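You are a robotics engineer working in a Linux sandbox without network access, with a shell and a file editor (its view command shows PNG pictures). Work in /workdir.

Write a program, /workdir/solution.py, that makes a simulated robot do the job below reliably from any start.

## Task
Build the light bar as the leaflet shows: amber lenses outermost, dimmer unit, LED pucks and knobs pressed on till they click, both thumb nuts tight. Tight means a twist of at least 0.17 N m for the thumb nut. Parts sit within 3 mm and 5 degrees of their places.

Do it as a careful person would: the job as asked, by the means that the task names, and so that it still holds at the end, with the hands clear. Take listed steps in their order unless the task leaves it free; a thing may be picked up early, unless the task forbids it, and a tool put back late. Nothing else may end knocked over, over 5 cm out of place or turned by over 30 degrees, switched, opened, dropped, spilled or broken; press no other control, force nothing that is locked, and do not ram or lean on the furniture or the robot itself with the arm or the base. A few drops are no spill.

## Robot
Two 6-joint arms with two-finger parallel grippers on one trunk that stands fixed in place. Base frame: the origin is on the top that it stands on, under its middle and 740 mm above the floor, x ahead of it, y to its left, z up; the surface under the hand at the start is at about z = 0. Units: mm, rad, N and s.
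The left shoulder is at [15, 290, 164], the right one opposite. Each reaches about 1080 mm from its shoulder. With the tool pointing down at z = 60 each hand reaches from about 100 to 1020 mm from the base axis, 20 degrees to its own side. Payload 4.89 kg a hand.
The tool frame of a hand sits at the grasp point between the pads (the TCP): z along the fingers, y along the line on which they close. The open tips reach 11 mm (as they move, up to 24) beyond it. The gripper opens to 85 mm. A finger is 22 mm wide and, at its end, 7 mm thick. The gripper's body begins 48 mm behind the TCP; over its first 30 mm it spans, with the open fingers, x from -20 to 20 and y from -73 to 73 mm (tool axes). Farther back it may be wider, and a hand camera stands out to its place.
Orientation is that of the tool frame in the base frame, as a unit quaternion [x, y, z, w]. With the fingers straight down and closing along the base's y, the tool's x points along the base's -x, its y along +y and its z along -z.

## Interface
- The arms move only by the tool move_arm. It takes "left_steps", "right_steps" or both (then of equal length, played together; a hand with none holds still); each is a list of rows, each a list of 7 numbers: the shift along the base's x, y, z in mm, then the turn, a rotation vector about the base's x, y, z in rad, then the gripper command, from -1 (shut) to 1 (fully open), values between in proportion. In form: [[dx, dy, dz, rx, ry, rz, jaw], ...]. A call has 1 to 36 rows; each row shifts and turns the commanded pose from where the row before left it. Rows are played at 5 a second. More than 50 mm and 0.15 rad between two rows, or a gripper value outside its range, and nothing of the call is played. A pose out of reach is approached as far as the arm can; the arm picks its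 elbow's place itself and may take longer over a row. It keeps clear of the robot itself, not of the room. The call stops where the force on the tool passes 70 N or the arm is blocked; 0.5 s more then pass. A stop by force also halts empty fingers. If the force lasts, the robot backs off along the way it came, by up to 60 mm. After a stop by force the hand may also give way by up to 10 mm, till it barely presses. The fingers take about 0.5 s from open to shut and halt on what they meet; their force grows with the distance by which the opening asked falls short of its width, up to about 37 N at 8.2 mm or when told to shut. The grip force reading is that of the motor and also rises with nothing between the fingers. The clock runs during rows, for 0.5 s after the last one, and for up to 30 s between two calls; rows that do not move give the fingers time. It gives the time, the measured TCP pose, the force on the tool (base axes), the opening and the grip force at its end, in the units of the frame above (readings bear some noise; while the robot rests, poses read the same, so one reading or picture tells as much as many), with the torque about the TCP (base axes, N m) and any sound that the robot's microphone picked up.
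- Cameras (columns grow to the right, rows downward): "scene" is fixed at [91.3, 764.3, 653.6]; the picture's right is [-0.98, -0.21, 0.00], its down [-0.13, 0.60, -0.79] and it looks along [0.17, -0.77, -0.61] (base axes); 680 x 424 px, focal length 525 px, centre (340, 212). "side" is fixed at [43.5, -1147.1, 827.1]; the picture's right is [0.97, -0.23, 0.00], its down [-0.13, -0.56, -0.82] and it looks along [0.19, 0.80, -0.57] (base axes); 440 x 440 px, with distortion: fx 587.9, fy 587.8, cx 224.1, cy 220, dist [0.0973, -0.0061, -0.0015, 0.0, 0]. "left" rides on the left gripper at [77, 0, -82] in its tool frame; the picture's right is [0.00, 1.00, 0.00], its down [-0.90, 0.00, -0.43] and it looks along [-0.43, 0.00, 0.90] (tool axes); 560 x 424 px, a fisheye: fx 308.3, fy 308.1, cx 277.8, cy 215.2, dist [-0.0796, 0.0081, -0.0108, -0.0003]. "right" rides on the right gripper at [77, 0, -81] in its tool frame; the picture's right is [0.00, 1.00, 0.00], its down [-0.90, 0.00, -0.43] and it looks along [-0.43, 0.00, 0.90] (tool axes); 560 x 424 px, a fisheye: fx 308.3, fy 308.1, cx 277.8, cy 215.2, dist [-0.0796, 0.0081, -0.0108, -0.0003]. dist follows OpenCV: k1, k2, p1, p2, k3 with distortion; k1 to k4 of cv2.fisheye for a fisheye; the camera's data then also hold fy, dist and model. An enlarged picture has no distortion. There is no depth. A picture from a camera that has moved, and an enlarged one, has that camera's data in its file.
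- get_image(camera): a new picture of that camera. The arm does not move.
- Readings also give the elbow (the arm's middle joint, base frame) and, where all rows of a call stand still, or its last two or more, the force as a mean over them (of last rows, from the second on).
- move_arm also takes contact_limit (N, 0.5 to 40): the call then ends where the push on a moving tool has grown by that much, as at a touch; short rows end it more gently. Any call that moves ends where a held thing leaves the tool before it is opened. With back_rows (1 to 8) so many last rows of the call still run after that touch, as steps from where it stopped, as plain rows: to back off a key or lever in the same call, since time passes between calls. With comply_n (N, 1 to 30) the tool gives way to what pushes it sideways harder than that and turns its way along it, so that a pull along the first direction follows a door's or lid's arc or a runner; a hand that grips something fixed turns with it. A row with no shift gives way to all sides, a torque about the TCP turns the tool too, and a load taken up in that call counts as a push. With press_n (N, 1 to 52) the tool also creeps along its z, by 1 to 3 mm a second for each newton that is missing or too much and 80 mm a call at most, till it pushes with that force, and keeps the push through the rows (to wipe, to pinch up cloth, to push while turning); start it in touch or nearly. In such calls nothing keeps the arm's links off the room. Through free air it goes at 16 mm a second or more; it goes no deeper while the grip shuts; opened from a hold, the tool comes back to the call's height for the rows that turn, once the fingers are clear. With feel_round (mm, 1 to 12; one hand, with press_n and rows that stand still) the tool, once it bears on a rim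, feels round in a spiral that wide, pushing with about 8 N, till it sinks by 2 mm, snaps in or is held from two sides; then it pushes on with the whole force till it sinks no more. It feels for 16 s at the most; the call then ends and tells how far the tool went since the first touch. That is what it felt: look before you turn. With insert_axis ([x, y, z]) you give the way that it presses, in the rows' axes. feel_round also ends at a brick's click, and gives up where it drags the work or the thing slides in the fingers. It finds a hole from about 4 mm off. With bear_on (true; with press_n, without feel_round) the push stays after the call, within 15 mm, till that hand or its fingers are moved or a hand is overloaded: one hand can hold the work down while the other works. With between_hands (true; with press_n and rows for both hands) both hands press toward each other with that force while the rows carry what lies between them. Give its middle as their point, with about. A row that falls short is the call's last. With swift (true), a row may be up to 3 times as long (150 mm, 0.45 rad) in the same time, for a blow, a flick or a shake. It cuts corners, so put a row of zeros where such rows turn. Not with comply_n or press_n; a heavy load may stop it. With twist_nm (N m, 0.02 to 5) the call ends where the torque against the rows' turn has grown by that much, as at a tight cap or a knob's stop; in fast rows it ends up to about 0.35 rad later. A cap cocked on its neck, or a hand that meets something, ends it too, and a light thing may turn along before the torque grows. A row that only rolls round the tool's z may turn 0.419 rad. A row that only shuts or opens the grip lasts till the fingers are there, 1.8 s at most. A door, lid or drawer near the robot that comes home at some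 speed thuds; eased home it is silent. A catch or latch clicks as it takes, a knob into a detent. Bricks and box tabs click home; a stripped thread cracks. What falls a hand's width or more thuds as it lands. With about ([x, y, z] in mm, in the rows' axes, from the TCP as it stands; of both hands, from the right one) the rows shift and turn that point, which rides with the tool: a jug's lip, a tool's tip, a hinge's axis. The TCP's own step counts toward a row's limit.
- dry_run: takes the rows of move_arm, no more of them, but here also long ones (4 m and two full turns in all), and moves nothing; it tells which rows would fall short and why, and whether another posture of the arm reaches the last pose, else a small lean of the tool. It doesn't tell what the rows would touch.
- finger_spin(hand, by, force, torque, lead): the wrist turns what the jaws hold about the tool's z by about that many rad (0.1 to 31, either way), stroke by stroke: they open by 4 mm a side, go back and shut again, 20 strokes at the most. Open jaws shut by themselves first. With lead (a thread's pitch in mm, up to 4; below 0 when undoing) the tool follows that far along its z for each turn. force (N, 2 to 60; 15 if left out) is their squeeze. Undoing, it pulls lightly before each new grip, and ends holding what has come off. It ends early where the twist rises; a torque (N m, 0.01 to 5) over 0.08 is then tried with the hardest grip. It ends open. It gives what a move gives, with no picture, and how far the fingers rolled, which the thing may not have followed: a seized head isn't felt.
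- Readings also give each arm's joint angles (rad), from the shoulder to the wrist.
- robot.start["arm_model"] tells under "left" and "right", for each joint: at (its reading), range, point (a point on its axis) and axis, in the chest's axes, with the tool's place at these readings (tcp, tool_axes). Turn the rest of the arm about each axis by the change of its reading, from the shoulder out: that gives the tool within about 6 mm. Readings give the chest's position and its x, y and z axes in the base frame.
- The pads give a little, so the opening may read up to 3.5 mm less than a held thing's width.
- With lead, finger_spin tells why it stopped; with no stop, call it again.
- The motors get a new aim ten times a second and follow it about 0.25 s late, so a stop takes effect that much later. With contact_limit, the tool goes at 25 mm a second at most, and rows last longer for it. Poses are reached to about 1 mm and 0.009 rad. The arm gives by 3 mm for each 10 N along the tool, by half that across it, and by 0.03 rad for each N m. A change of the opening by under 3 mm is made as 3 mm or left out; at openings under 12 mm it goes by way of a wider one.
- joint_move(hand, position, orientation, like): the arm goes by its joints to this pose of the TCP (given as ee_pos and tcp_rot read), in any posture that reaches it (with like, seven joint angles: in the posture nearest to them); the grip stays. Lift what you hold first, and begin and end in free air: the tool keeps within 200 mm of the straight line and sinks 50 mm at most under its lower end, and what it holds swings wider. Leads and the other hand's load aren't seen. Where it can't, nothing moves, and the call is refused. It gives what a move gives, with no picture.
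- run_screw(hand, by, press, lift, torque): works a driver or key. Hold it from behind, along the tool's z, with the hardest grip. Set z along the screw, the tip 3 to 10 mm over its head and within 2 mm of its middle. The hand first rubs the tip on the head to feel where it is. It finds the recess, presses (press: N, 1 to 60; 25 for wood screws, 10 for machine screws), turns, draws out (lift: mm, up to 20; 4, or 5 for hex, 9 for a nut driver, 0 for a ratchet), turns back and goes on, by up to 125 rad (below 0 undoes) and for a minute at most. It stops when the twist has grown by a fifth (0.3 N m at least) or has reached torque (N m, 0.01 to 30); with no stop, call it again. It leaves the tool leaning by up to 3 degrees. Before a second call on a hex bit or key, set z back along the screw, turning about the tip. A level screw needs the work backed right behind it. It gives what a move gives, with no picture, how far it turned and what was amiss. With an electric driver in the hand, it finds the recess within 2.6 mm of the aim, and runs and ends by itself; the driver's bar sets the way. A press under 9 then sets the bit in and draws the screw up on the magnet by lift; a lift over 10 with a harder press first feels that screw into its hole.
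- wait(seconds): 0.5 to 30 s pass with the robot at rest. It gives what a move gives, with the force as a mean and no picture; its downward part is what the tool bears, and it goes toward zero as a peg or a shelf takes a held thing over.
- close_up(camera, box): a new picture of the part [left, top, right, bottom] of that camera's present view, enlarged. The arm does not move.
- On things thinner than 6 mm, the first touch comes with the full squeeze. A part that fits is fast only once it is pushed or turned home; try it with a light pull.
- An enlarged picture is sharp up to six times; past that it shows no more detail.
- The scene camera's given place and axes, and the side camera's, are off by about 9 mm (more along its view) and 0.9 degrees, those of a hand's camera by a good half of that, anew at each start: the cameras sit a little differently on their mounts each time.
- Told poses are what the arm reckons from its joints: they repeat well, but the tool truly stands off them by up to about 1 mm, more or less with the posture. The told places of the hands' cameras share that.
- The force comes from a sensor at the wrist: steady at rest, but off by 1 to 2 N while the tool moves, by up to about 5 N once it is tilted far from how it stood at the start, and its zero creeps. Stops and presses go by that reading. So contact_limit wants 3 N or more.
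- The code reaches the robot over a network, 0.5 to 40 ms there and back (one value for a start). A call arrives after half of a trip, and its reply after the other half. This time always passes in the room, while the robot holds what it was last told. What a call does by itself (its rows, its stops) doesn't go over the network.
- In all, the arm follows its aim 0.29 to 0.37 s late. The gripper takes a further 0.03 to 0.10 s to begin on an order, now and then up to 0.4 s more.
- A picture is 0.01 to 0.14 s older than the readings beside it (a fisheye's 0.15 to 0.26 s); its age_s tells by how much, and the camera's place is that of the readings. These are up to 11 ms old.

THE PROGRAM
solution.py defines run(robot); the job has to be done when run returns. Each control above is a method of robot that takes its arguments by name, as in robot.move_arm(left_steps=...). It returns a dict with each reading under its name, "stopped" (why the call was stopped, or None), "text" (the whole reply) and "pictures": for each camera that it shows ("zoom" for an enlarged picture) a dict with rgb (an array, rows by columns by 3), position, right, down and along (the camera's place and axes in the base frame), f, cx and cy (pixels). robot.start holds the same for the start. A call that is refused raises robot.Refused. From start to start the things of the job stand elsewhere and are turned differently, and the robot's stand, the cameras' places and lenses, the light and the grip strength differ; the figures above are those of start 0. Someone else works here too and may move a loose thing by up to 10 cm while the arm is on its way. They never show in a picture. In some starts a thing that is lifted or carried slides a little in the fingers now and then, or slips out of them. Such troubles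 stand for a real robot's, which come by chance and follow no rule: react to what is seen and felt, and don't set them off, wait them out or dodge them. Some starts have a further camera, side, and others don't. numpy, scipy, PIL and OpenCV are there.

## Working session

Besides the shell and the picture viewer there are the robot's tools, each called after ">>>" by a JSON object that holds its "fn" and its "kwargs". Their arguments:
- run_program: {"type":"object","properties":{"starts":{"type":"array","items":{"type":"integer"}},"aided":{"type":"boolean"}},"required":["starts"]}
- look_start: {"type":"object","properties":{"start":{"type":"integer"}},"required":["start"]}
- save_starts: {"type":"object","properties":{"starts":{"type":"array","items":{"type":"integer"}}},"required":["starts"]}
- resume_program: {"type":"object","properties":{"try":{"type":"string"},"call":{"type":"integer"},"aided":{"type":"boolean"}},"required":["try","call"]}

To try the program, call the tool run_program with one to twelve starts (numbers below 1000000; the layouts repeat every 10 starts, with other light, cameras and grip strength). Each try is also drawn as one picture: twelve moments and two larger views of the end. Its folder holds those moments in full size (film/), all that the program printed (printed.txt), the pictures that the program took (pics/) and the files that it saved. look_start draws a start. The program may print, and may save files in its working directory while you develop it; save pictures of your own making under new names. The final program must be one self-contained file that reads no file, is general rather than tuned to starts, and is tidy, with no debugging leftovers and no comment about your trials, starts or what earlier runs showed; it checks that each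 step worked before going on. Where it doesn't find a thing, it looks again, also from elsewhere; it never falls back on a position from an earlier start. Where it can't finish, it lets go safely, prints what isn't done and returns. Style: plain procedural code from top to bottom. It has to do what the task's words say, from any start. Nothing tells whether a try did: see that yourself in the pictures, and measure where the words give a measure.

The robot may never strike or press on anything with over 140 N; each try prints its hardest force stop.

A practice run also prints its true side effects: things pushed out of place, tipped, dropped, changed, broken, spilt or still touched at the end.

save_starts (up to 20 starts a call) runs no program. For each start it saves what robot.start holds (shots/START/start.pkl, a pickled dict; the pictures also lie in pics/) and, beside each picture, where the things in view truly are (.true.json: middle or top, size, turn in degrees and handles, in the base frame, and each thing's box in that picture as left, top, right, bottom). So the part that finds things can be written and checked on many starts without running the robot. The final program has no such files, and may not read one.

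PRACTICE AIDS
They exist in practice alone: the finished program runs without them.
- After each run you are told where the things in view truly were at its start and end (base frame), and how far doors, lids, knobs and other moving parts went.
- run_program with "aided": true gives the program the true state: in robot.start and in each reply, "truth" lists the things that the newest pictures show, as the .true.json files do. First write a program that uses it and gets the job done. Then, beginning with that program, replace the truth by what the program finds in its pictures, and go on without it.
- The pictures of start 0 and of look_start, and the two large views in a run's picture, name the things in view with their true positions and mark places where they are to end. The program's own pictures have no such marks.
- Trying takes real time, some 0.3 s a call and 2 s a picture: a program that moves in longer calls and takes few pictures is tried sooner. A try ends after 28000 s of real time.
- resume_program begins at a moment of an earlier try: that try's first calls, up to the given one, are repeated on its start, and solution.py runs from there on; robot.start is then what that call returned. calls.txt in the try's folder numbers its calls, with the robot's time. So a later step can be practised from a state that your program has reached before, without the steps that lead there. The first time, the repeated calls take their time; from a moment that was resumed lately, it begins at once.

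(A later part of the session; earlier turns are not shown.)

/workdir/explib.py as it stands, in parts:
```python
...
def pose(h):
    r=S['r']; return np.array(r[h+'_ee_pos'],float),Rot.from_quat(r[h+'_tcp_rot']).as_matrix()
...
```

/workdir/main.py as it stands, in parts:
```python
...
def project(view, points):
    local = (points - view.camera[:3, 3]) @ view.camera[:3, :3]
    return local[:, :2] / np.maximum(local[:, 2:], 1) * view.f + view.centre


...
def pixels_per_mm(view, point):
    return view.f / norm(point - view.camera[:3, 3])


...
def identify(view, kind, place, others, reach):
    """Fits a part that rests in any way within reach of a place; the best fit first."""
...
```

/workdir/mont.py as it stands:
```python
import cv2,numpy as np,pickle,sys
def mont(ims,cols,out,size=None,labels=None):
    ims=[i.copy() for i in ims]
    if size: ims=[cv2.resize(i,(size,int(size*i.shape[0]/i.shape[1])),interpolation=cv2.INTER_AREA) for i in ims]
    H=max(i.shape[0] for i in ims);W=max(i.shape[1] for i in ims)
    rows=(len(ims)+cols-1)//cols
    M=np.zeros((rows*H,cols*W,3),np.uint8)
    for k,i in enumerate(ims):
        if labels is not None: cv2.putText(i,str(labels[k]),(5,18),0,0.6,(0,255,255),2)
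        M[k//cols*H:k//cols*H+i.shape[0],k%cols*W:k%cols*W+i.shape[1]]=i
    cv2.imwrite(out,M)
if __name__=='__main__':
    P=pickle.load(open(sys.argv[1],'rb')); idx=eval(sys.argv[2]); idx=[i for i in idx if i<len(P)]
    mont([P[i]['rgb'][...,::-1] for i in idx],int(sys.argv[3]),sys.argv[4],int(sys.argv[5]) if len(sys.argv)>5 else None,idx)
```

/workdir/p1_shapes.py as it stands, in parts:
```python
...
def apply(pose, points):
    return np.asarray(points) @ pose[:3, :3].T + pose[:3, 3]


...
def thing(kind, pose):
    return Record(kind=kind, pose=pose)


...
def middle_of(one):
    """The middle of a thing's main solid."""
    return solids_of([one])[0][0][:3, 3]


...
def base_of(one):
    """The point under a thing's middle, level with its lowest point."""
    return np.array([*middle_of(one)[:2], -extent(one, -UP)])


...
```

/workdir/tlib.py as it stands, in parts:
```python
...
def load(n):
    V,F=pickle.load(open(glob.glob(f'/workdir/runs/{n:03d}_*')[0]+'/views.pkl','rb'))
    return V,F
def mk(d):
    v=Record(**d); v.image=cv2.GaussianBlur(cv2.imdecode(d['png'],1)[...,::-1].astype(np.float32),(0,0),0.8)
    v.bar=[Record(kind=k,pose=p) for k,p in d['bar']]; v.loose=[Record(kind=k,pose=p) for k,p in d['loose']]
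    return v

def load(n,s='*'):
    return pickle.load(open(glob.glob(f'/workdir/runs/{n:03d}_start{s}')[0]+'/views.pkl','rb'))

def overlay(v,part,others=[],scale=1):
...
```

```bash
cd /workdir && cat dev.py x3.py summ.py tlib.py show.py trace.txt; cat t12.py t17.py; ls runs | tail -5; ls runs/018* | head -30
```

```text
# ======== development harness ========
import pickle as _pk, time as _t, traceback as _tb, re as _re
np.set_printoptions(precision=2, suppress=True, linewidth=220)
_D = Record(views=[], n=0, depth=0, job=None, fits=[], dry=0, quiet=False)
def _p6(T): return np.r_[T[:3, 3], yaw_of(T) / DEGREE, tilt_of(T) / DEGREE].round(2).tolist()
def _fmt(a):
    if isinstance(a, np.ndarray) and a.shape == (4, 4): return str(_p6(a))
    if isinstance(a, np.ndarray): return str(a.round(2).tolist()) if a.size < 8 else '..'
    if isinstance(a, Record):
        if hasattr(a, 'image'): return 'v%d' % a.id
        if hasattr(a, 'robot'): return ''
        if hasattr(a, 'entry'): return f'{a.kind}@{a.x}'
        if hasattr(a, 'style'): return f'({a.hand},{a.yaw:.2f},{a.style[0]:.2f},{a.style[1]},{a.style[2]},rank{a.rank:.1f})'
        if hasattr(a, 'pose') and hasattr(a, 'kind'): return f'{a.kind}{_p6(a.pose)}'
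        return 'R'
    if isinstance(a, (list, tuple)): return '(' + ','.join(_fmt(x) for x in a[:4]) + ')'
    if isinstance(a, (float, np.floating)): return '%.2f' % a
    return str(a)
_LOG = open('log.txt', 'w')
def _log(*a): print('  ' * _D.depth + ' '.join(str(x) for x in a), flush=True, file=_LOG)
class _Proxy:
    def __init__(s, r): s.r = r; s.start = r.start; s.Refused = r.Refused
    def __getattr__(s, name):
        f = getattr(s.r, name)
        def g(**kw):
            r = f(**kw); _D.n += 1
            if name == 'close_up': _D.pic = r['pictures']['zoom']; return r
            if name == 'dry_run': _D.dry += 1; _D.lastdry = r['text']; return r
            if name == 'finger_spin' and not hasattr(_D, 'keys'): _D.keys = 1; _log([k for k in r if not _re.match('left|right', k)])
            extra = [l.replace('the force on the tool changed by as much as was asked', 'contact').split('; the commanded pose now')[0] for l in r['text'].split('\n') if not _re.match(r'(time|left_|right_|chest|head pan|left joints|right joints|head)', l)]
            h = kw.get('hand') or ('left' if 'left_steps' in kw else 'right' if 'right_steps' in kw else None)
            if h and (_VERBOSE or extra or name != 'move_arm'):
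                o = {k: v for k, v in kw.items() if not k.endswith('_steps') and k != 'hand'}
                _log(f'#{_D.n} t{r["time"]}', name[:4], h[0], len(kw.get(h + '_steps', [])), o or '', r[h + '_ee_pos'], 'F', r[h + '_contact_force'], 'T', r[h + '_ft_torque'], 'w', r[h + '_gripper_width'], '|'.join(extra)[:330])
            elif extra: _log(f'#{_D.n}', name, '|'.join(extra))
            return r
        return g
def _wrap(name):
    f = globals().get(name)
    if f is None: return
    def g(*a, **k):
        _log('>', name, *[_fmt(x) for x in a], f'#{_D.n}', 'real%d' % (_t.time() - _D.t0)); _D.depth += 1
        try: r = f(*a, **k)
        finally: _D.depth -= 1
        j = _D.job
        more = ''
        if name == 'calibrate': more = (j.mount[a[1]][:3, 3], turn_of(j.mount[a[1]]) * 1000, _p6(j.bar[0].pose))
        if name == 'survey': more = [(t.kind[:5], t.pose[:3, 3].round(1).tolist()) for t in j.loose]
        if name == 'look_at_held' and j.held: more = (j.held.grip[:3, 3], np.degrees(np.arcsin(j.held.grip[:2, 2])))
        if name == 'seek' and r: more = _fmt(j.loose[0])
        if name == 'set_down' and j.loose: more = _fmt(j.loose[0])
        if name == 'pick': more = 'HELD' if j.held else 'NOTHELD'
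        if name == 'look_at_bar': more = _p6(j.bar[0].pose)
        if name == 'survey': more = (more, [(_p6(p), np.round(s_).tolist()) for p, s_ in j.trays + j.backdrop])
        _log('<', name, _fmt(r), more)
        return r
    globals()[name] = g
_take_view, _fit, _new_job, _run = take_view, fit, new_job, run
def take_view(job, hand, *a):
    v = _take_view(job, hand, *a); v.id = len(_D.views)
    d = dict(vars(v)); del d['image']; d['png'] = cv2.imencode('.jpg', _D.pic['rgb'][..., ::-1], [cv2.IMWRITE_JPEG_QUALITY, 97])[1]; d['hand'] = hand; d['call'] = _D.n; d['tool'] = tool_pose(job, hand)
    d['bar'] = [(t.kind, t.pose.copy()) for t in job.bar]; d['loose'] = [(t.kind, t.pose.copy()) for t in job.loose]; d['held'] = job.held and (job.held.kind, job.held.grip.copy())
    import sys; d['by'] = sys._getframe(1).f_code.co_name
    _D.views.append(d); return v
_match_edges = match_edges
def match_edges(*a):
    _D.match = _match_edges(*a); return _D.match
def fit(view, group, others, axes, spread, slack):
    r = _fit(view, group, others, axes, spread, slack); m = getattr(_D, 'match', None)
    r.n = round(r.score / (2 * r.support - 1)) if abs(r.support - .5) > 1e-6 else 1
    if r.n and m is not None: r.marks = (view.id, [(t.kind, r.shift @ t.pose) for t in group], r.support, r.n, project(view, apply(r.shift, m.points)), m.pixels)
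    if _D.quiet: return r
    if r.n:
        d = inv(axes) @ r.shift @ axes
        _D.fits.append(r.marks)
        if _D.views[view.id]['by'] != 'overview': _log('fit v%d' % view.id, group[0].kind, len(group), 'sup %.2f/%d' % (r.support, r.n), d[:3, 3], turn_of(d) / DEGREE, 'res %.2f' % np.median(abs(misfit(view, m, r.shift))) if len(m.points) else '')
    elif _D.views[view.id]['by'] != 'overview': _log('fit v%d' % view.id, group[0].kind, 'None')
    return r
_identify = identify
def identify(view, kind, *a):
    _D.quiet = True; r = _identify(view, kind, *a); _D.quiet = False
    top = r[:1] + [y for y in r if y.pose[:3, 2] @ r[0].pose[:3, 2] < 0.95][:1]
    _log('ident v%d' % view.id, kind, ' '.join(f'[{x.support:.2f}/{x.score} t{tilt_of(x.pose) / DEGREE:.0f} {base_of(thing(kind, x.pose)).round(1)}]' for x in top))
    if r and _D.views[view.id]['by'] != 'look_at_part' or r and tilt_of(r[0].pose) > 0.2: _D.fits.append(r[0].marks)
    return r
_move = move
def move(job, hand, poses, step=30.0, **o):
    r = _move(job, hand, poses, step, **o)
    if step <= 3 and o:
        c = change_between(poses[-1], tool_pose(job, hand))
        _log('err', 'done' if r else 'STOP', c[:3], c[3:] * 1000, 'F', job.reply[hand + '_contact_force'])
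    return r
def new_job(robot):
    _D.job = _new_job(robot); return _D.job
for _n in _TRACE.split(): _wrap(_n)
def run(robot):
    t = _D.t0 = _t.time()
    try: _run(_Proxy(robot))
    except Exception: _tb.print_exc(file=__import__('sys').stdout)
    _pk.dump((_D.views, _D.fits), open('views.pkl', 'wb'))
    print('END calls', _D.n, 'dry', _D.dry, 'views', len(_D.views), 'real', round(_t.time() - t), 'bar', len(_D.job.bar))

# forced slips for practice: the fingers open for a moment somewhere on a carry
import random as _random
_X = Record(rng=None, todo=None, rows=None, held=None)
_play3 = play
def play(job, hand, rows, **o):
    if _X.rng is None:
        _X.rng = _random.Random(int(abs(job.robot.start["left_ee_pos"][0] * 10)) + int(job.robot.start["pictures"]["left"]["rgb"].sum()))
        _X.todo = {"LED puck", "reflector cup", "amber lens", "opal lens", "spacer sleeve", "thumb nut", "knob"}
        _X.todo |= {k for k in ("dimmer unit", "cover") if _X.rng.random() < 0.4}
        _X.skip = {"LED puck": _X.rng.randrange(4), "reflector cup": _X.rng.randrange(4)}
    h = job.held
    if h and h is not _X.held:
        _X.held = h; _X.rows = None
        if h.kind in _X.todo:
            _X.skip[h.kind] = _X.skip.get(h.kind, _X.rng.randrange(2) if h.kind not in ("dimmer unit", "cover") else 0) - 1
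            if _X.skip[h.kind] < 0: _X.todo.discard(h.kind); _X.rows = _X.rng.randrange(4, 42)
    if h and _X.rows is not None and hand == h.hand:
        if _X.rows < len(rows):
            k = _X.rows; _X.rows = None
            wide = 2 * (h.width + 7) / OPEN - 1
            rows = rows[:k] + [r[:6] + [wide] for r in rows[k:k + 2]] + [[0.0] * 6 + [wide]] * 3 + [[0.0] * 6 + [-1.0]] * 3
            _play3(job, hand, rows, **o)
            _log("DROP" + str(tool_pose(job, hand)[:3, 3].round().astype(int).tolist()).replace(" ", ""))
            return False
        _X.rows -= len(rows)
    return _play3(job, hand, rows, **o)
import sys,re,glob
# one line per install; anomalies listed
for d in sorted(glob.glob(f'runs/{int(sys.argv[1]):03d}_*')):
    if len(sys.argv)>3 and not d.endswith('start'+sys.argv[3]): continue
    full=len(sys.argv)>2 and sys.argv[2]=='f'
    L=(open(d+'/log.txt').read()+open(d+'/printed.txt').read()).split('\n'); print('==',d,[l for l in L if l.startswith(('END','Not done','The ','A call','Trace'))])
    cur=None;out=[];inheld=False
    def flush():
        if cur and (full or cur['odd']): print(' ',cur['name'][:22].ljust(22),' '.join(cur['s']))
    for l in L:
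        t=l.strip()
        if t.startswith('< calibrate') and full: print(' ',t[:150])
        if t.startswith('> install'): flush(); cur=dict(name=t[11:].split(' #')[0],s=['#'+t.split('#')[1].split()[0]],odd=False); last=None
        if not cur: continue
        s=cur['s']
        if t.startswith('< plan_grasp'):
            m=re.search(r'\((\w+),(-?[\d.]+),(-?[\d.]+),(\d+),(-?\d+)',t)
            s.append(f'{m[1][0].upper()}{round(float(m[3])*57.3)}'+(f'/{m[4]},{m[5]}' if m[4]+m[5]!='00' else '') if m else 'NOPLAN'); cur['odd']|=not m
        m=re.match(r'fit v(\d+) (.*?) (\d+) sup ([\d.]+)/(\d+) \[(.*?)\] \[(.*?)\]',t)
        if m and not (inheld and last and last[1]==m[1] and float(m[4])*int(m[5])<=1.1*float(last[4])*int(last[5])): last=m
        if t.startswith('> look_at_held'): inheld=True
        if t.startswith('< look_at_held'): inheld=False
        if t.startswith('< look_at_held'):
            x=[float(a) for a in last[6].split()]; r=[float(a) for a in last[7].split()]
            big=abs(x[0])>1.5 or abs(x[2])>1.5 or abs(r[1])>2 or float(last[4])<.75 or 'False' in t
            s.append(f'held[v{last[1]} {last[4]} x{x[0]:.1f} z{x[2]:.1f} r{r[1]:.1f}]'+('!' if big else '')); cur['odd']|=big
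        if t.startswith('< look_at_bar'):
            s.append(f'bar{last[4]}' + ('NONE' if 'None' in t else '')); cur['odd']|='None' in t or float(last[4])<.68
        if t.startswith('< hover_by_seat') and last[3]=='1' and last[2]!='heat sink':
            s.append(f'{last[2][:3]}[{last[4]} {" ".join("%.1f"%float(a) for a in last[6].split()[:2])}]')
        if t.startswith('err'): err=t
        if t.startswith('< lower_onto_seat'):
            try:
                z=float(re.search(r'\[(.*?)\]',err)[1].split()[2])-6; s.append(f'h={z:.1f}')
            except Exception: pass
            if 'False' in t: s.append('LOWERFAIL'); cur['odd']=True
        if t.startswith('> hover_by_seat'):
            cur['n']=cur.get('n',0)+1
            if cur['n']>1:
                cur['odd']=True
                try: s.append('RETRY(h=%.1f)'%(float(re.search(r'\[(.*?)\]',err)[1].split()[2])-6))
                except Exception: s.append('RETRY')
        if t.startswith('< inspect'):
            s.append(f'insp[v{last[1]} {last[4]} {" ".join("%.1f"%float(a) for a in last[6].split())}]'+('' if 'True' in t else 'BAD')); cur['odd']|='True' not in t
        if t.startswith('< look_at_part') and 'None' not in t:
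            tl=float(re.search(r'([-\d.]+)\]',t)[1])
            if tl>3: s.append(f'seen(t{tl:.0f})'); cur['odd']=True
        if t.startswith('DROP'): s.append(t); cur['odd']=True
        if t.startswith('< seek'): s.append('SEEK'+re.sub(r'\.\d+','',t[6:])); cur['odd']=True
        if t.startswith('< look_at_part None'): s.append('GONE'); cur['odd']=True
        if t.startswith('< pick') and 'NOTHELD' in t: s.append('PICKFAIL'); cur['odd']=True
        if t.startswith('> survey'): s.append('SURVEY'); cur['odd']=True
        if t.startswith('< set_down'): s.append('SETDOWN'+re.sub(r'\.\d+','',t[t.find('['):] if '[' in t else '')); cur['odd']=True
        if t.startswith('> find_bar'): s.append('FINDBAR'); cur['odd']=True
        if t.startswith('< install False') or t.startswith('< press_home False') or t.startswith('< tighten False'): s.append(t[2:].upper()); cur['odd']=True
        m=re.search(r'fingers rolled: ([-\d.]+)',t)
        if m: s.append('r%.1f'%float(m[1]))
        m=re.search(r'heard: ([^|]*)',t)
        if m: s.append('~'+m[1].strip()); cur['odd']|=m[1].strip()!='snap'
        m=re.search(r'stopped[^|]*',t)
        if m and t.startswith('#') and 'contact' not in m[0] and 'torque asked' not in m[0]: s.append('{'+t.split()[0]+' '+m[0][:90]+'}'); cur['odd']=True
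    flush()
import pickle,time,glob
exec(open('/workdir/p1_shapes.py').read()+open('/workdir/p2_vision.py').read())
from mont import mont
np.set_printoptions(precision=2,suppress=True,linewidth=200)
def load(n):
    V,F=pickle.load(open(glob.glob(f'/workdir/runs/{n:03d}_*')[0]+'/views.pkl','rb'))
    return V,F
def mk(d):
    v=Record(**d); v.image=cv2.GaussianBlur(cv2.imdecode(d['png'],1)[...,::-1].astype(np.float32),(0,0),0.8)
    v.bar=[Record(kind=k,pose=p) for k,p in d['bar']]; v.loose=[Record(kind=k,pose=p) for k,p in d['loose']]
    return v

def load(n,s='*'):
    return pickle.load(open(glob.glob(f'/workdir/runs/{n:03d}_start{s}')[0]+'/views.pkl','rb'))

def overlay(v,part,others=[],scale=1):
    im=cv2.imdecode(v.png,1).copy()
    e=visible_edges(v,[part],list(others))
    if len(e):
        fin=max(2.0,0.4*pixels_per_mm(v,e[:,:3].mean(0))); m=match_edges(v,e,np.eye(4),fin)
        good={tuple(p) for p,r in zip(m.points,misfit(v,m,np.eye(4))) if abs(r)<.45*fin}
        for p,q in zip(e[:,:3],project(v,e[:,:3])):
            cv2.circle(im,tuple(int(round(x*16)) for x in q),26,(0,255,0) if tuple(p) in good else (0,0,255),-1,cv2.LINE_AA,4)
    return im
import sys,pickle,glob,cv2,numpy as np
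from mont import mont
import os
d=glob.glob(f"runs/{int(sys.argv[1].split(":")[0]):03d}_start"+(sys.argv[1].split(":")+["*"])[1])[0]
V,F=pickle.load(open(d+'/views.pkl','rb'))
idx=[i for i in eval(sys.argv[2]) if i<len(V)]; cols=int(sys.argv[3]) if len(sys.argv)>3 else 4; size=int(sys.argv[4]) if len(sys.argv)>4 else 480
ims=[]
for i in idx:
    im=cv2.imdecode(V[i]['png'],1)
    if len(sys.argv)<=5:
      for vid,g,sup,n,a,b in F:
        if vid==i and (sup>0.6 or V[i]['by']!='overview'):
            for p,q in zip(a,b):
                ok=np.hypot(*(p-q))<2.5
                cv2.circle(im,tuple(int(round(x*16)) for x in p),22,(0,255,0) if ok else (0,0,255),-1,cv2.LINE_AA,4)
    ims.append(im)
mont(ims,cols,'v/a.png',size,[f"{i} {V[i]['by']}" for i in idx])
install pick plan_grasp hover_by_seat lower_onto_seat look_at_held look_at_bar look_at_part press_home tighten inspect calibrate survey seek find_bar set_down
# identify on the close views of fallen parts
from tlib import *
import json,sys
ims=[];lab=[]
for st in sys.argv[1].split(','):
    V,F=load(17,st)
    for l in open(f'runs/017_start{st}/log.txt'):
        if 'TRUTH' not in l: continue
        _,vid,js=l.strip().split(' ',2); t=json.loads(js); v=mk(V[int(vid)])
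        kind={'led puck':'LED puck'}.get(t['name'],t['name'])
        c=np.array(t['centre']); t0=time.time()
        place=np.array([c[0]+6,c[1]-5,2.])
        r=identify(v,kind,place,[],20)
        s=' '.join(f'[{x.support:.2f}/{x.score} t{tilt_of(x.pose)/DEGREE:.0f} {(middle_of(thing(kind,x.pose))-c).round(0)}]' for x in r[:1]+[y for y in r if abs(tilt_of(y.pose)-tilt_of(r[0].pose))>0.3][:1])
        print(st,vid,kind[:9].ljust(9),'tilt',t['tilt'],'z',c[2],s,'%.1fs'%(time.time()-t0))
        ims.append(overlay(v,thing(kind,r[0].pose)) if r else cv2.imdecode(v.png,1)); lab.append(f'{st}:{vid}')
mont(ims,5,'v/a.png',380,lab)
import time
exec(open('main.py').read())
import pickle,glob
np.set_printoptions(precision=1,suppress=True,linewidth=200)
start=pickle.load(open('shots/3/start.pkl','rb'))
class R:
    def __init__(s): s.start=start
    def dry_run(s,**k): return {'text':''}
job=new_job(R())
V,F=pickle.load(open('runs/016_start3/views.pkl','rb'))
job.bar=[thing(*t) for t in V[20]['bar']]; job.loose=[thing(*t) for t in V[20]['loose']]
make_room=lambda *a:None
rise=lambda *a:None
look_at_held=lambda *a:True
def travel(job,hand,goal): print('      set down at',goal[:3,3],'yaw %.0f'%(yaw_of(goal)/DEGREE),'lean %.0f'%(np.arctan2(goal[2,0],-goal[2,2])/DEGREE),'finger low %.1f'%(points_on(gripper_solids(raised(goal,-95),job.held.width))[:,2].min())); return False
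for kind in 'LED puck','knob','thumb nut','opal lens','reflector cup','spacer sleeve','dimmer unit':
    for tilt in 21,90,180:
        g=thing(kind,upright((0,0,0),1.4)@frame(turn=(0,tilt*DEGREE,0))); p=shifted([g],frame(np.array([330,560,0])-base_of(g)))[0]
        p=loose_part(job,kind,p.pose)
        t=time.time(); step=next(s for s in job.steps if s.kind==kind); step.on='heat sink'
        G=plan_grasp(job,p,step); grip=squared(kind,inv(G.tool)@p.pose)
        print(kind,tilt,G.hand,'yaw %.0f'%(G.yaw/DEGREE),'lean %.0f'%(G.style[0]/DEGREE),G.style[1:],'cost %.1f rank %.1f'%(G.cost,G.rank),'rest lean %.0f tilt %.0f'%(resting_lean(grip)/DEGREE,resting_tilt(grip)/DEGREE),suits(kind,grip),'%.1fs'%(time.time()-t))
        job.held=Record(kind=kind,hand=G.hand,grip=grip,width=G.width-12)
        if not suits(kind,grip): set_down(job)
        job.held=None
018_start35
018_start36
018_start37
018_start38
018_start39
runs/018_start30:
calls.txt
film
film.png
log.txt
pics
printed.txt
solution.py
views.pkl

runs/018_start31:
calls.txt
film
film.png
log.txt
pics
printed.txt
solution.py
views.pkl

runs/018_start32:
calls.txt
film
film.png
log.txt
pics
printed.txt
solution.py
views.pkl
```

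```bash
cd /workdir && grep -n "DROP\|ident\|look_at_part\|seek\|survey" runs/018_start34/log.txt | cut -c1-260 | head -40; python3 show.py 18:34 "[17,18,19,20,25,26,27,28]" 4 440
```

```text
27:> survey  #36 real31
28:< survey None ([('cover', [356.5, 5.6, 0.0]), ('refle', [348.1, 339.8, 4.4]), ('refle', [350.6, 266.8, 4.4]), ('dimme', [202.8, 406.7, 4.4]), ('refle', [350.6, 411.9, 4.4]), ('refle', [278.6, 410.4, 4.4]), ('LED p', [200.3, 328.8, 4.4]), ('space', [341.2, -
33:    > look_at_part  left dimmer unit[202.8, 406.75, 4.4, 92.61, 0.0] #103 real208
36:      ident v15 dimmer unit [0.86/128 t0 [201.8 406.6   4.3]] [0.68/53 t90 [202.5 413.    2.6]]
37:    < look_at_part dimmer unit[201.82, 406.64, 4.45, 92.68, 0.09] 
42:      DROP[306,146,132]
45:  > survey  #110 real237
46:  < survey None ([('cover', [356.3, 5.9, 0.0]), ('refle', [350.6, 267.1, 4.4]), ('refle', [347.9, 339.9, 4.4]), ('dimme', [306.6, 189.5, 0.0]), ('refle', [350.7, 411.8, 4.4]), ('refle', [278.7, 410.4, 4.4]), ('space', [341.4, -407.1, 4.4]), ('space', [287.7
50:    > look_at_part  left dimmer unit[306.56, 189.45, 0.0, 91.15, 0.0] #128 real348
55:      ident v20 dimmer unit 
56:    < look_at_part None 
58:  > survey  #131 real380
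59:    > seek  dimmer unit (v21,v22,v23,v24) #144 real502
60:      ident v25 dimmer unit 
61:      ident v26 dimmer unit 
62:      ident v27 dimmer unit 
63:      ident v28 dimmer unit 
64:      ident v28 dimmer unit 
65:      ident v28 dimmer unit 
66:      ident v29 dimmer unit 
67:      ident v29 dimmer unit 
68:      ident v29 dimmer unit 
69:      ident v30 dimmer unit 
70:      ident v30 dimmer unit 
71:      ident v30 dimmer unit 
72:      ident v31 dimmer unit 
73:      ident v31 dimmer unit 
74:      ident v31 dimmer unit 
75:      ident v32 dimmer unit 
76:      ident v32 dimmer unit [0.67/54 t82 [222.7 150.5  22.6]]
77:      ident v32 dimmer unit 
78:      ident v33 dimmer unit 
79:      ident v33 dimmer unit [0.67/59 t81 [ 225.7 -130.1   23.1]]
80:      ident v33 dimmer unit 
81:    < seek False 
82:  < survey None ([('cover', [356.3, 5.0, 0.0]), ('refle', [350.7, 267.2, 4.4]), ('refle', [348.4, 340.0, 4.4]), ('refle', [350.9, 412.0, 4.4]), ('refle', [278.9, 410.6, 4.4]), ('space', [287.1, -433.9, 4.4]), ('space', [340.9, -407.4, 4.4]), ('LED p', [274.
83:  > survey  #190 real1550
84:    > seek  dimmer unit (v34,v35,v36,v37) #204 real1718
85:      ident v38 dimmer unit 
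86:      ident v39 dimmer unit 
```

View /workdir/v/a.png

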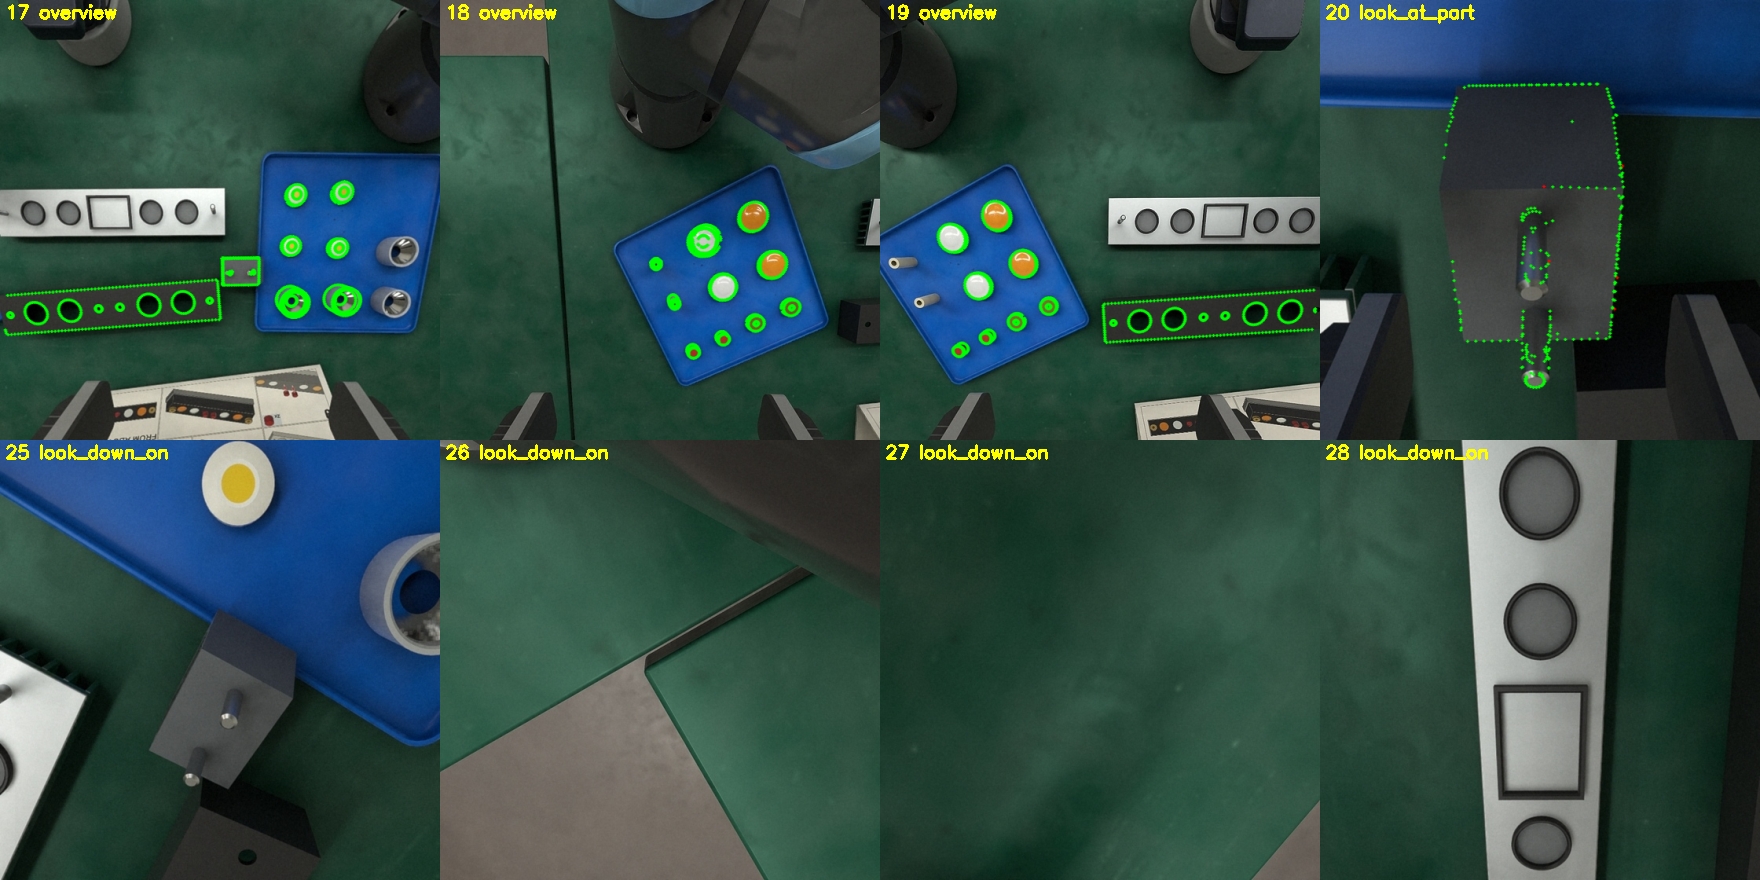

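```bash
cd /workdir && sed -n 48,57p runs/018_start34/log.txt | cut -c1-220; python3 - <<'E'
from tlib import *
ims=[];lab=[]
for st,i in (('35',17),('35',18),('33',17),('37',17)):
    V,F=load(18,st); v=mk(V[i]); print(st,i,V[i]['by'],v.noise)
    fs=[f for f in F if f[0]==i]; f=max(fs,key=lambda f:f[2])
    ims.append(overlay(v,thing(*f[1][0]))); lab.append(f'{st}:{i} {f[2]:.2f}')
mont(ims,4,'v/a.png',480,lab)
E
```

```text
    > plan_grasp  dimmer unit[306.56, 189.45, 0.0, 91.15, 0.0] dimmer unit@0.0 #123 real339
    < plan_grasp (left,4.73,0.00,0,0,rank0.5) 
    > look_at_part  left dimmer unit[306.56, 189.45, 0.0, 91.15, 0.0] #128 real348
      fit v20 dimmer unit 1 sup 0.27/174 [2.16 0.22 3.05] [ 0.02 -0.47  0.9 ] res 0.58
      fit v20 dimmer unit 1 sup 0.28/174 [1.02 0.27 0.82] [ 0.15 -0.3   0.37] res 0.31
      fit v20 dimmer unit 1 sup 0.34/174 [3.16 0.58 6.72] [ 0.96 -0.32  0.67] res 0.46
      fit v20 dimmer unit 1 sup 0.33/174 [ 1.21 -0.6  -1.62] [-1.53 -7.04  1.09] res 0.26
      ident v20 dimmer unit 
    < look_at_part None 
  < pick None NOTHELD
35 17 look_at_held 1.9050931
35 18 look_at_held 1.9501636
33 17 look_at_held 3.0865078
37 17 look_at_held 2.109156
```

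View /workdir/v/a.png

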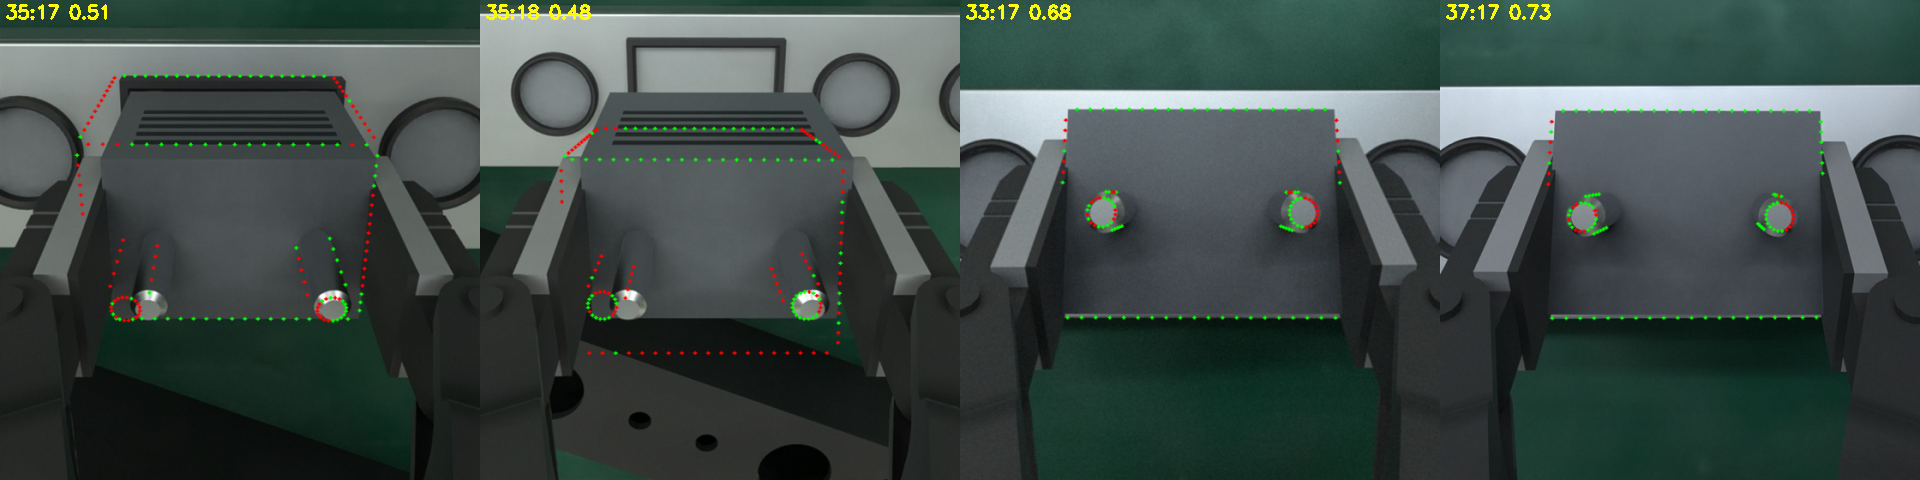

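```bash
cd /workdir && sed -n 29,75p runs/018_start35/log.txt | cut -c1-250; sed -n 29,55p runs/018_start33/log.txt | cut -c1-220
```

```text
> install  dimmer unit@0.0 #50 real190
  > pick  dimmer unit[269.58, 444.18, 4.4, 82.73, 0.0] dimmer unit@0.0 #50 real190
    > plan_grasp  dimmer unit[269.58, 444.18, 4.4, 82.73, 0.0] dimmer unit@0.0 #50 real190
    < plan_grasp (left,-0.13,0.13,0,0,rank0.1) 
    > look_at_part  left dimmer unit[269.58, 444.18, 4.4, 82.73, 0.0] #67 real200
      fit v15 dimmer unit 1 sup 0.93/180 [0.27 0.17 0.22] [-0.17  0.05  0.26] res 0.12
      fit v15 dimmer unit 1 sup 0.41/180 [-0.66 -0.15  0.18] [-0.18  0.1   0.23] res 0.09
      ident v15 dimmer unit [0.92/152 t0 [269.  444.    4.5]] [0.66/49 t90 [269.5 444.    6.3]]
    < look_at_part dimmer unit[269.09, 444.03, 4.47, 82.99, 0.17] 
    err done [-0.67  0.38  0.42] [ 5.95 -0.93 -0.39] F [-0.3, 0.6, -0.3]
  < pick None HELD
  > lower_onto_seat  dimmer unit@0.0 #72 real242
    > hover_by_seat  dimmer unit@0.0 #72 real242
      > look_at_bar  left [272.93, 17.88, 24.0] #74 real244
        fit v16 heat sink 3 sup 1.00/349 [-0.97 -0.08  0.1 ] [-0.04  0.19  0.38] res 0.12
      < look_at_bar v16 [271.96, 17.8, 0.1, 90.37, 0.0]
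    < hover_by_seat 0 
    > look_at_held  #78 real247
      fit v17 dimmer unit 1 sup 0.24/164 [-1.25 -0.07  0.22] [ 0.24 -2.1  -0.01] res 0.28
      fit v17 dimmer unit 1 sup 0.51/167 [ 1.23  0.6  -0.34] [ 0.06  2.78 -0.  ] res 0.13
      fit v17 dimmer unit 1 sup 0.43/165 [-0.08  0.38 -0.36] [0.38 0.15 0.09] res 0.30
      fit v17 dimmer unit 1 sup 0.38/161 [1.93 0.37 0.63] [0.43 5.99 0.21] res 0.08
      fit v17 dimmer unit 1 sup 0.34/127 [-1.11  0.72  0.9 ] [0.31 0.27 0.09] res 0.19
      fit v17 dimmer unit 1 sup 0.28/159 [-1.66  0.44  1.23] [0.19 3.87 0.06] res 0.16
    < look_at_held False (array([-4.39, -0.41, 36.26]), array([7.66, 0.  ]))
  < lower_onto_seat False 
  > set_down  #80 real252
    > look_at_held  #81 real253
      fit v18 dimmer unit 1 sup 0.26/164 [-1.9   0.22  0.95] [ 0.14 -1.66 -0.15] res 0.12
      fit v18 dimmer unit 1 sup 0.23/164 [-0.37  0.51 -0.41] [ 0.17 -2.86 -0.11] res 0.23
      fit v18 dimmer unit 1 sup 0.48/165 [ 0.28  0.33 -0.44] [0.4  0.07 0.2 ] res 0.27
      fit v18 dimmer unit 1 sup 0.28/160 [ 0.99 -0.33 -1.07] [ 0.54 -2.03  0.06] res 0.21
      fit v18 dimmer unit 1 sup 0.39/128 [-1.12 -0.03  1.64] [-0.1   0.46 -0.08] res 0.21
      fit v18 dimmer unit 1 sup 0.21/160 [-0.9  -0.2   0.15] [-0.3   4.53  0.17] res 0.32
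    < look_at_held False (array([-4.39, -0.41, 36.26]), array([7.66, 0.  ]))
    #87 t164.7 move l 15 {'contact_limit': 4} [351.0, 59.8, 44.2] F [0.1, 0.1, 0.9] T [-0.04, -0.02, 0.01] w 49.9 stopped in row 4 (left hand): contact
    err STOP [ 0.37 -0.15 13.68] [1.15 0.16 1.63] F [0.1, 0.1, 0.9]
  < set_down None dimmer unit[350.0, 60.0, 0.0, 45.0, 0.0]
  > pick  dimmer unit[350.0, 60.0, 0.0, 45.0, 0.0] dimmer unit@0.0 #89 real261
    > plan_grasp  dimmer unit[350.0, 60.0, 0.0, 45.0, 0.0] dimmer unit@0.0 #89 real261
    < plan_grasp (left,-0.79,0.00,0,0,rank0.4) 
    > look_at_part  left dimmer unit[350.0, 60.0, 0.0, 45.0, 0.0] #93 real264
      fit v19 dimmer unit 1 sup 0.97/175 [-0.06  0.23  0.61] [-0.27  0.02  0.21] res 0.12
      fit v19 dimmer unit 1 sup 0.39/180 [-0.11  0.47  0.51] [-0.26 -0.17  0.32] res 0.11
      ident v19 dimmer unit [0.97/168 t0 [349.4  61.    0.5]] [0.67/50 t90 [349.6  60.7   2.2]]
    < look_at_part dimmer unit[349.41, 60.94, 0.09, 45.21, 0.27] 
    err done [-0.45  0.29 -0.35] [-5.55  2.29  2.1 ] F [0.1, 0.1, 0.2]
> install  dimmer unit@0.0 #50 real188
  > pick  dimmer unit[189.6, 347.2, 4.4, 90.54, 0.0] dimmer unit@0.0 #50 real188
    > plan_grasp  dimmer unit[189.6, 347.2, 4.4, 90.54, 0.0] dimmer unit@0.0 #50 real188
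    < plan_grasp (left,0.01,0.65,0,0,rank1.4) 
    > look_at_part  left dimmer unit[189.6, 347.2, 4.4, 90.54, 0.0] #115 real207
      fit v15 dimmer unit 1 sup 0.92/136 [0.01 0.17 0.85] [-0.01 -0.08 -0.07] res 0.12
      fit v15 dimmer unit 1 sup 0.39/136 [-0.38 -0.39  0.94] [-0.24  0.05 -0.01] res 0.14
      ident v15 dimmer unit [0.91/112 t0 [189.  348.4   5.2]]
    < look_at_part dimmer unit[189.04, 348.44, 4.44, 90.48, 0.08] 
    err done [-0.2   0.23  0.58] [ 0.66 -3.41 -6.44] F [-2.1, -0.2, -1.2]
  < pick None HELD
  > lower_onto_seat  dimmer unit@0.0 #120 real239
    > hover_by_seat  dimmer unit@0.0 #120 real239
      > look_at_bar  left [251.13, -71.06, 24.0] #122 real240
        fit v16 heat sink 3 sup 0.87/159 [-0.32  0.54  0.24] [ 0.17 -0.08  0.32] res 0.08
      < look_at_bar v16 [250.81, -70.51, 0.24, 84.62, 0.0]
    < hover_by_seat 0 
    > look_at_held  #126 real244
      fit v17 dimmer unit 1 sup 0.68/112 [ 1.02  0.08 -1.73] [-0.16 -1.02 -0.08] res 0.45
      fit v17 dimmer unit 1 sup 0.68/112 [ 1.02  0.09 -1.73] [-0.16 -1.03 -0.08] res 0.43
      fit v17 dimmer unit 1 sup 0.64/148 [ 2.41 -0.09 -2.67] [-0.23  0.13 -0.04] res 0.13
      fit v17 dimmer unit 1 sup 0.61/161 [ 2.82 -0.91 -2.73] [ 0.11 -4.7   0.04] res 0.07
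      fit v17 dimmer unit 1 sup 0.31/163 [-1.35  0.17  1.94] [ 0.01 -0.13  0.14] res 0.13
      fit v17 dimmer unit 1 sup 0.26/154 [ 0.44 -0.89 -0.49] [0.22 1.17 0.17] res 0.17
    < look_at_held True (array([-16.83,  -0.02,  32.23]), array([38.34, -0.17]))
    err done [ 0.32 -0.08 -0.35] [ 0.53 -0.5   0.99] F [-2.1, -0.5, -1.8]
    #130 t159.6 move l 14 {'contact_limit': 10} [258.4, -71.4, 63.2] F [-2.0, -0.3, 0.7] T [0.11, -0.24, -0.03] w 50.0 stopped in row 10 (left hand): contact
```

```bash
cd /workdir && mkdir -p old/v3 && cp p[1-4]_*.py old/v3/ && python3 - <<'E'
from tlib import *
import cProfile,pstats
V,F=load(18,'34'); v=mk(V[28]); print(v.image.shape, v.f)
place=apply(v.bar[0].pose,(28,0,24))
for kind in 'LED puck','dimmer unit':
    pr=cProfile.Profile(); pr.enable(); t=time.time(); r=identify(v,kind,place,v.bar+v.loose,45); pr.disable(); print(kind,time.time()-t,[(round(x.support,2),x.score) for x in r[:4]])
    pstats.Stats(pr).sort_stats('cumtime').print_stats(14)
E
python3 show.py 18:30 "[158,159,165,166,167]" 5 380 raw
```

```text
(560, 560, 3) 633.9
LED puck 10.012552976608276 [(np.float64(0.84), np.int64(47)), (np.float64(0.84), np.int64(44)), (np.float64(0.81), np.int64(43)), (np.float64(0.81), np.int64(43))]
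         2657791 function calls (2654302 primitive calls) in 10.013 seconds

   Ordered by: cumulative time
   List reduced from 251 to 14 due to restriction <14>

   ncalls  tottime  percall  cumtime  percall filename:lineno(function)
        1    0.001    0.001   10.012   10.012 <string>:508(identify)
       38    0.031    0.001   10.004    0.263 <string>:484(locate)
       38    0.010    0.000    5.683    0.150 <string>:398(fit)
      152    0.060    0.000    4.613    0.030 {built-in method scipy.optimize._minpack._lmder}
       38    0.161    0.004    4.072    0.107 <string>:434(candidates)


dimmer unit 18.697425842285156 []
         3283424 function calls (3279129 primitive calls) in 18.697 seconds

   Ordered by: cumulative time
   List reduced from 239 to 14 due to restriction <14>

   ncalls  tottime  percall  cumtime  percall filename:lineno(function)
        1    0.001    0.001   18.697   18.697 <string>:508(identify)
       36    0.061    0.002   18.689    0.519 <string>:484(locate)
       36    0.275    0.008   10.372    0.288 <string>:434(candidates)
       36    0.008    0.000    7.810    0.217 <string>:398(fit)
      588    7.680    0.013    7.680    0.013 {matchTemplate}
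      144    0.085    0.001    6.195    0.043 {built-in method scipy.optimize._minpack._lmder}
```

View /workdir/v/a.png

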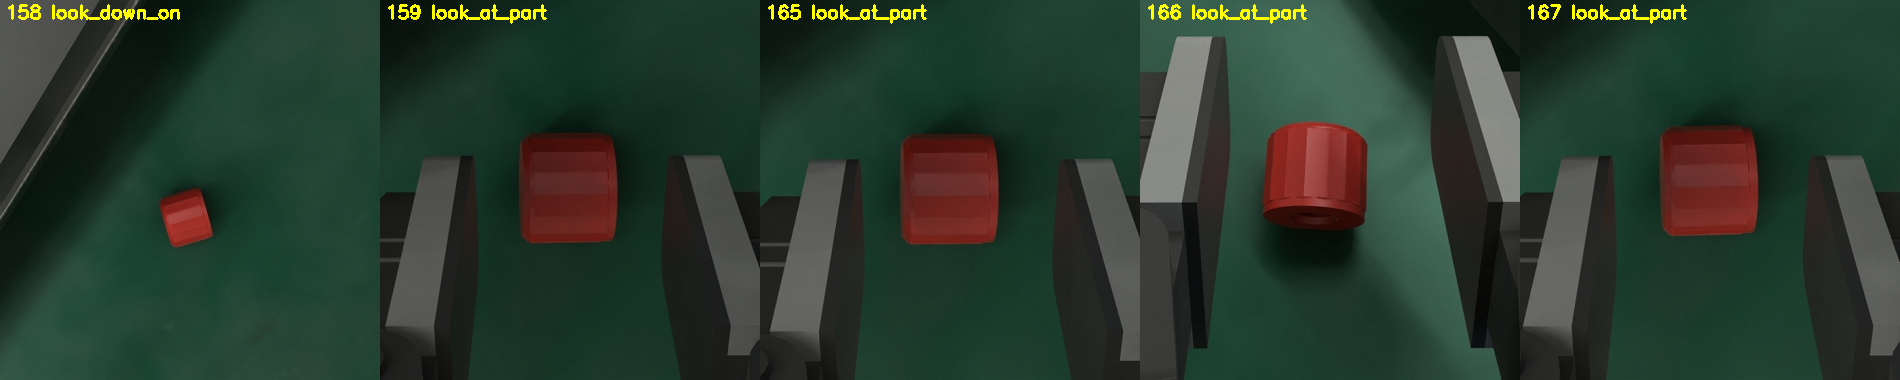

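```bash
cd /workdir && cat > t18.py <<'E'
from tlib import *
import sys
V,F=load(18,'30'); ims=[];lab=[]
for i in (158,159,165,166,167):
    v=mk(V[i]); f=max([f for f in F if f[0]==i],key=lambda f:f[2]*f[3]); p=thing(*f[1][0])
    r=identify(v,'knob',base_of(p),[],12)
    print(i,[(round(x.support,2),int(x.score),x.pose[:3,2].round(1).tolist()) for x in r[:1]+[y for y in r if y.pose[:3,2]@r[0].pose[:3,2]<0.9][:2]])
    if r: p=thing('knob',r[0].pose)
    c=project(v,middle_of(p)[None])[0]; h=int(15*pixels_per_mm(v,middle_of(p)))
    im=overlay(v,p); ims.append(im[int(c[1])-h:int(c[1])+h,int(c[0])-h:int(c[0])+h]); lab.append(str(i))
mont(ims,5,'v/a.png',380,lab)
E
python3 t18.py
```

```text
158 [(np.float64(0.73), 44, [-0.7, -0.7, 0.0]), (np.float64(0.69), 23, [0.7, 0.7, 0.0]), (np.float64(0.62), 15, [0.7, 0.7, 0.0])]
159 []
165 []
166 [(np.float64(0.68), 32, [-0.7, -0.7, 0.1]), (np.float64(0.72), 26, [0.7, 0.7, -0.0]), (np.float64(0.72), 26, [0.7, 0.7, -0.0])]
167 [(np.float64(0.61), 13, [-0.7, -0.7, -0.0])]
```

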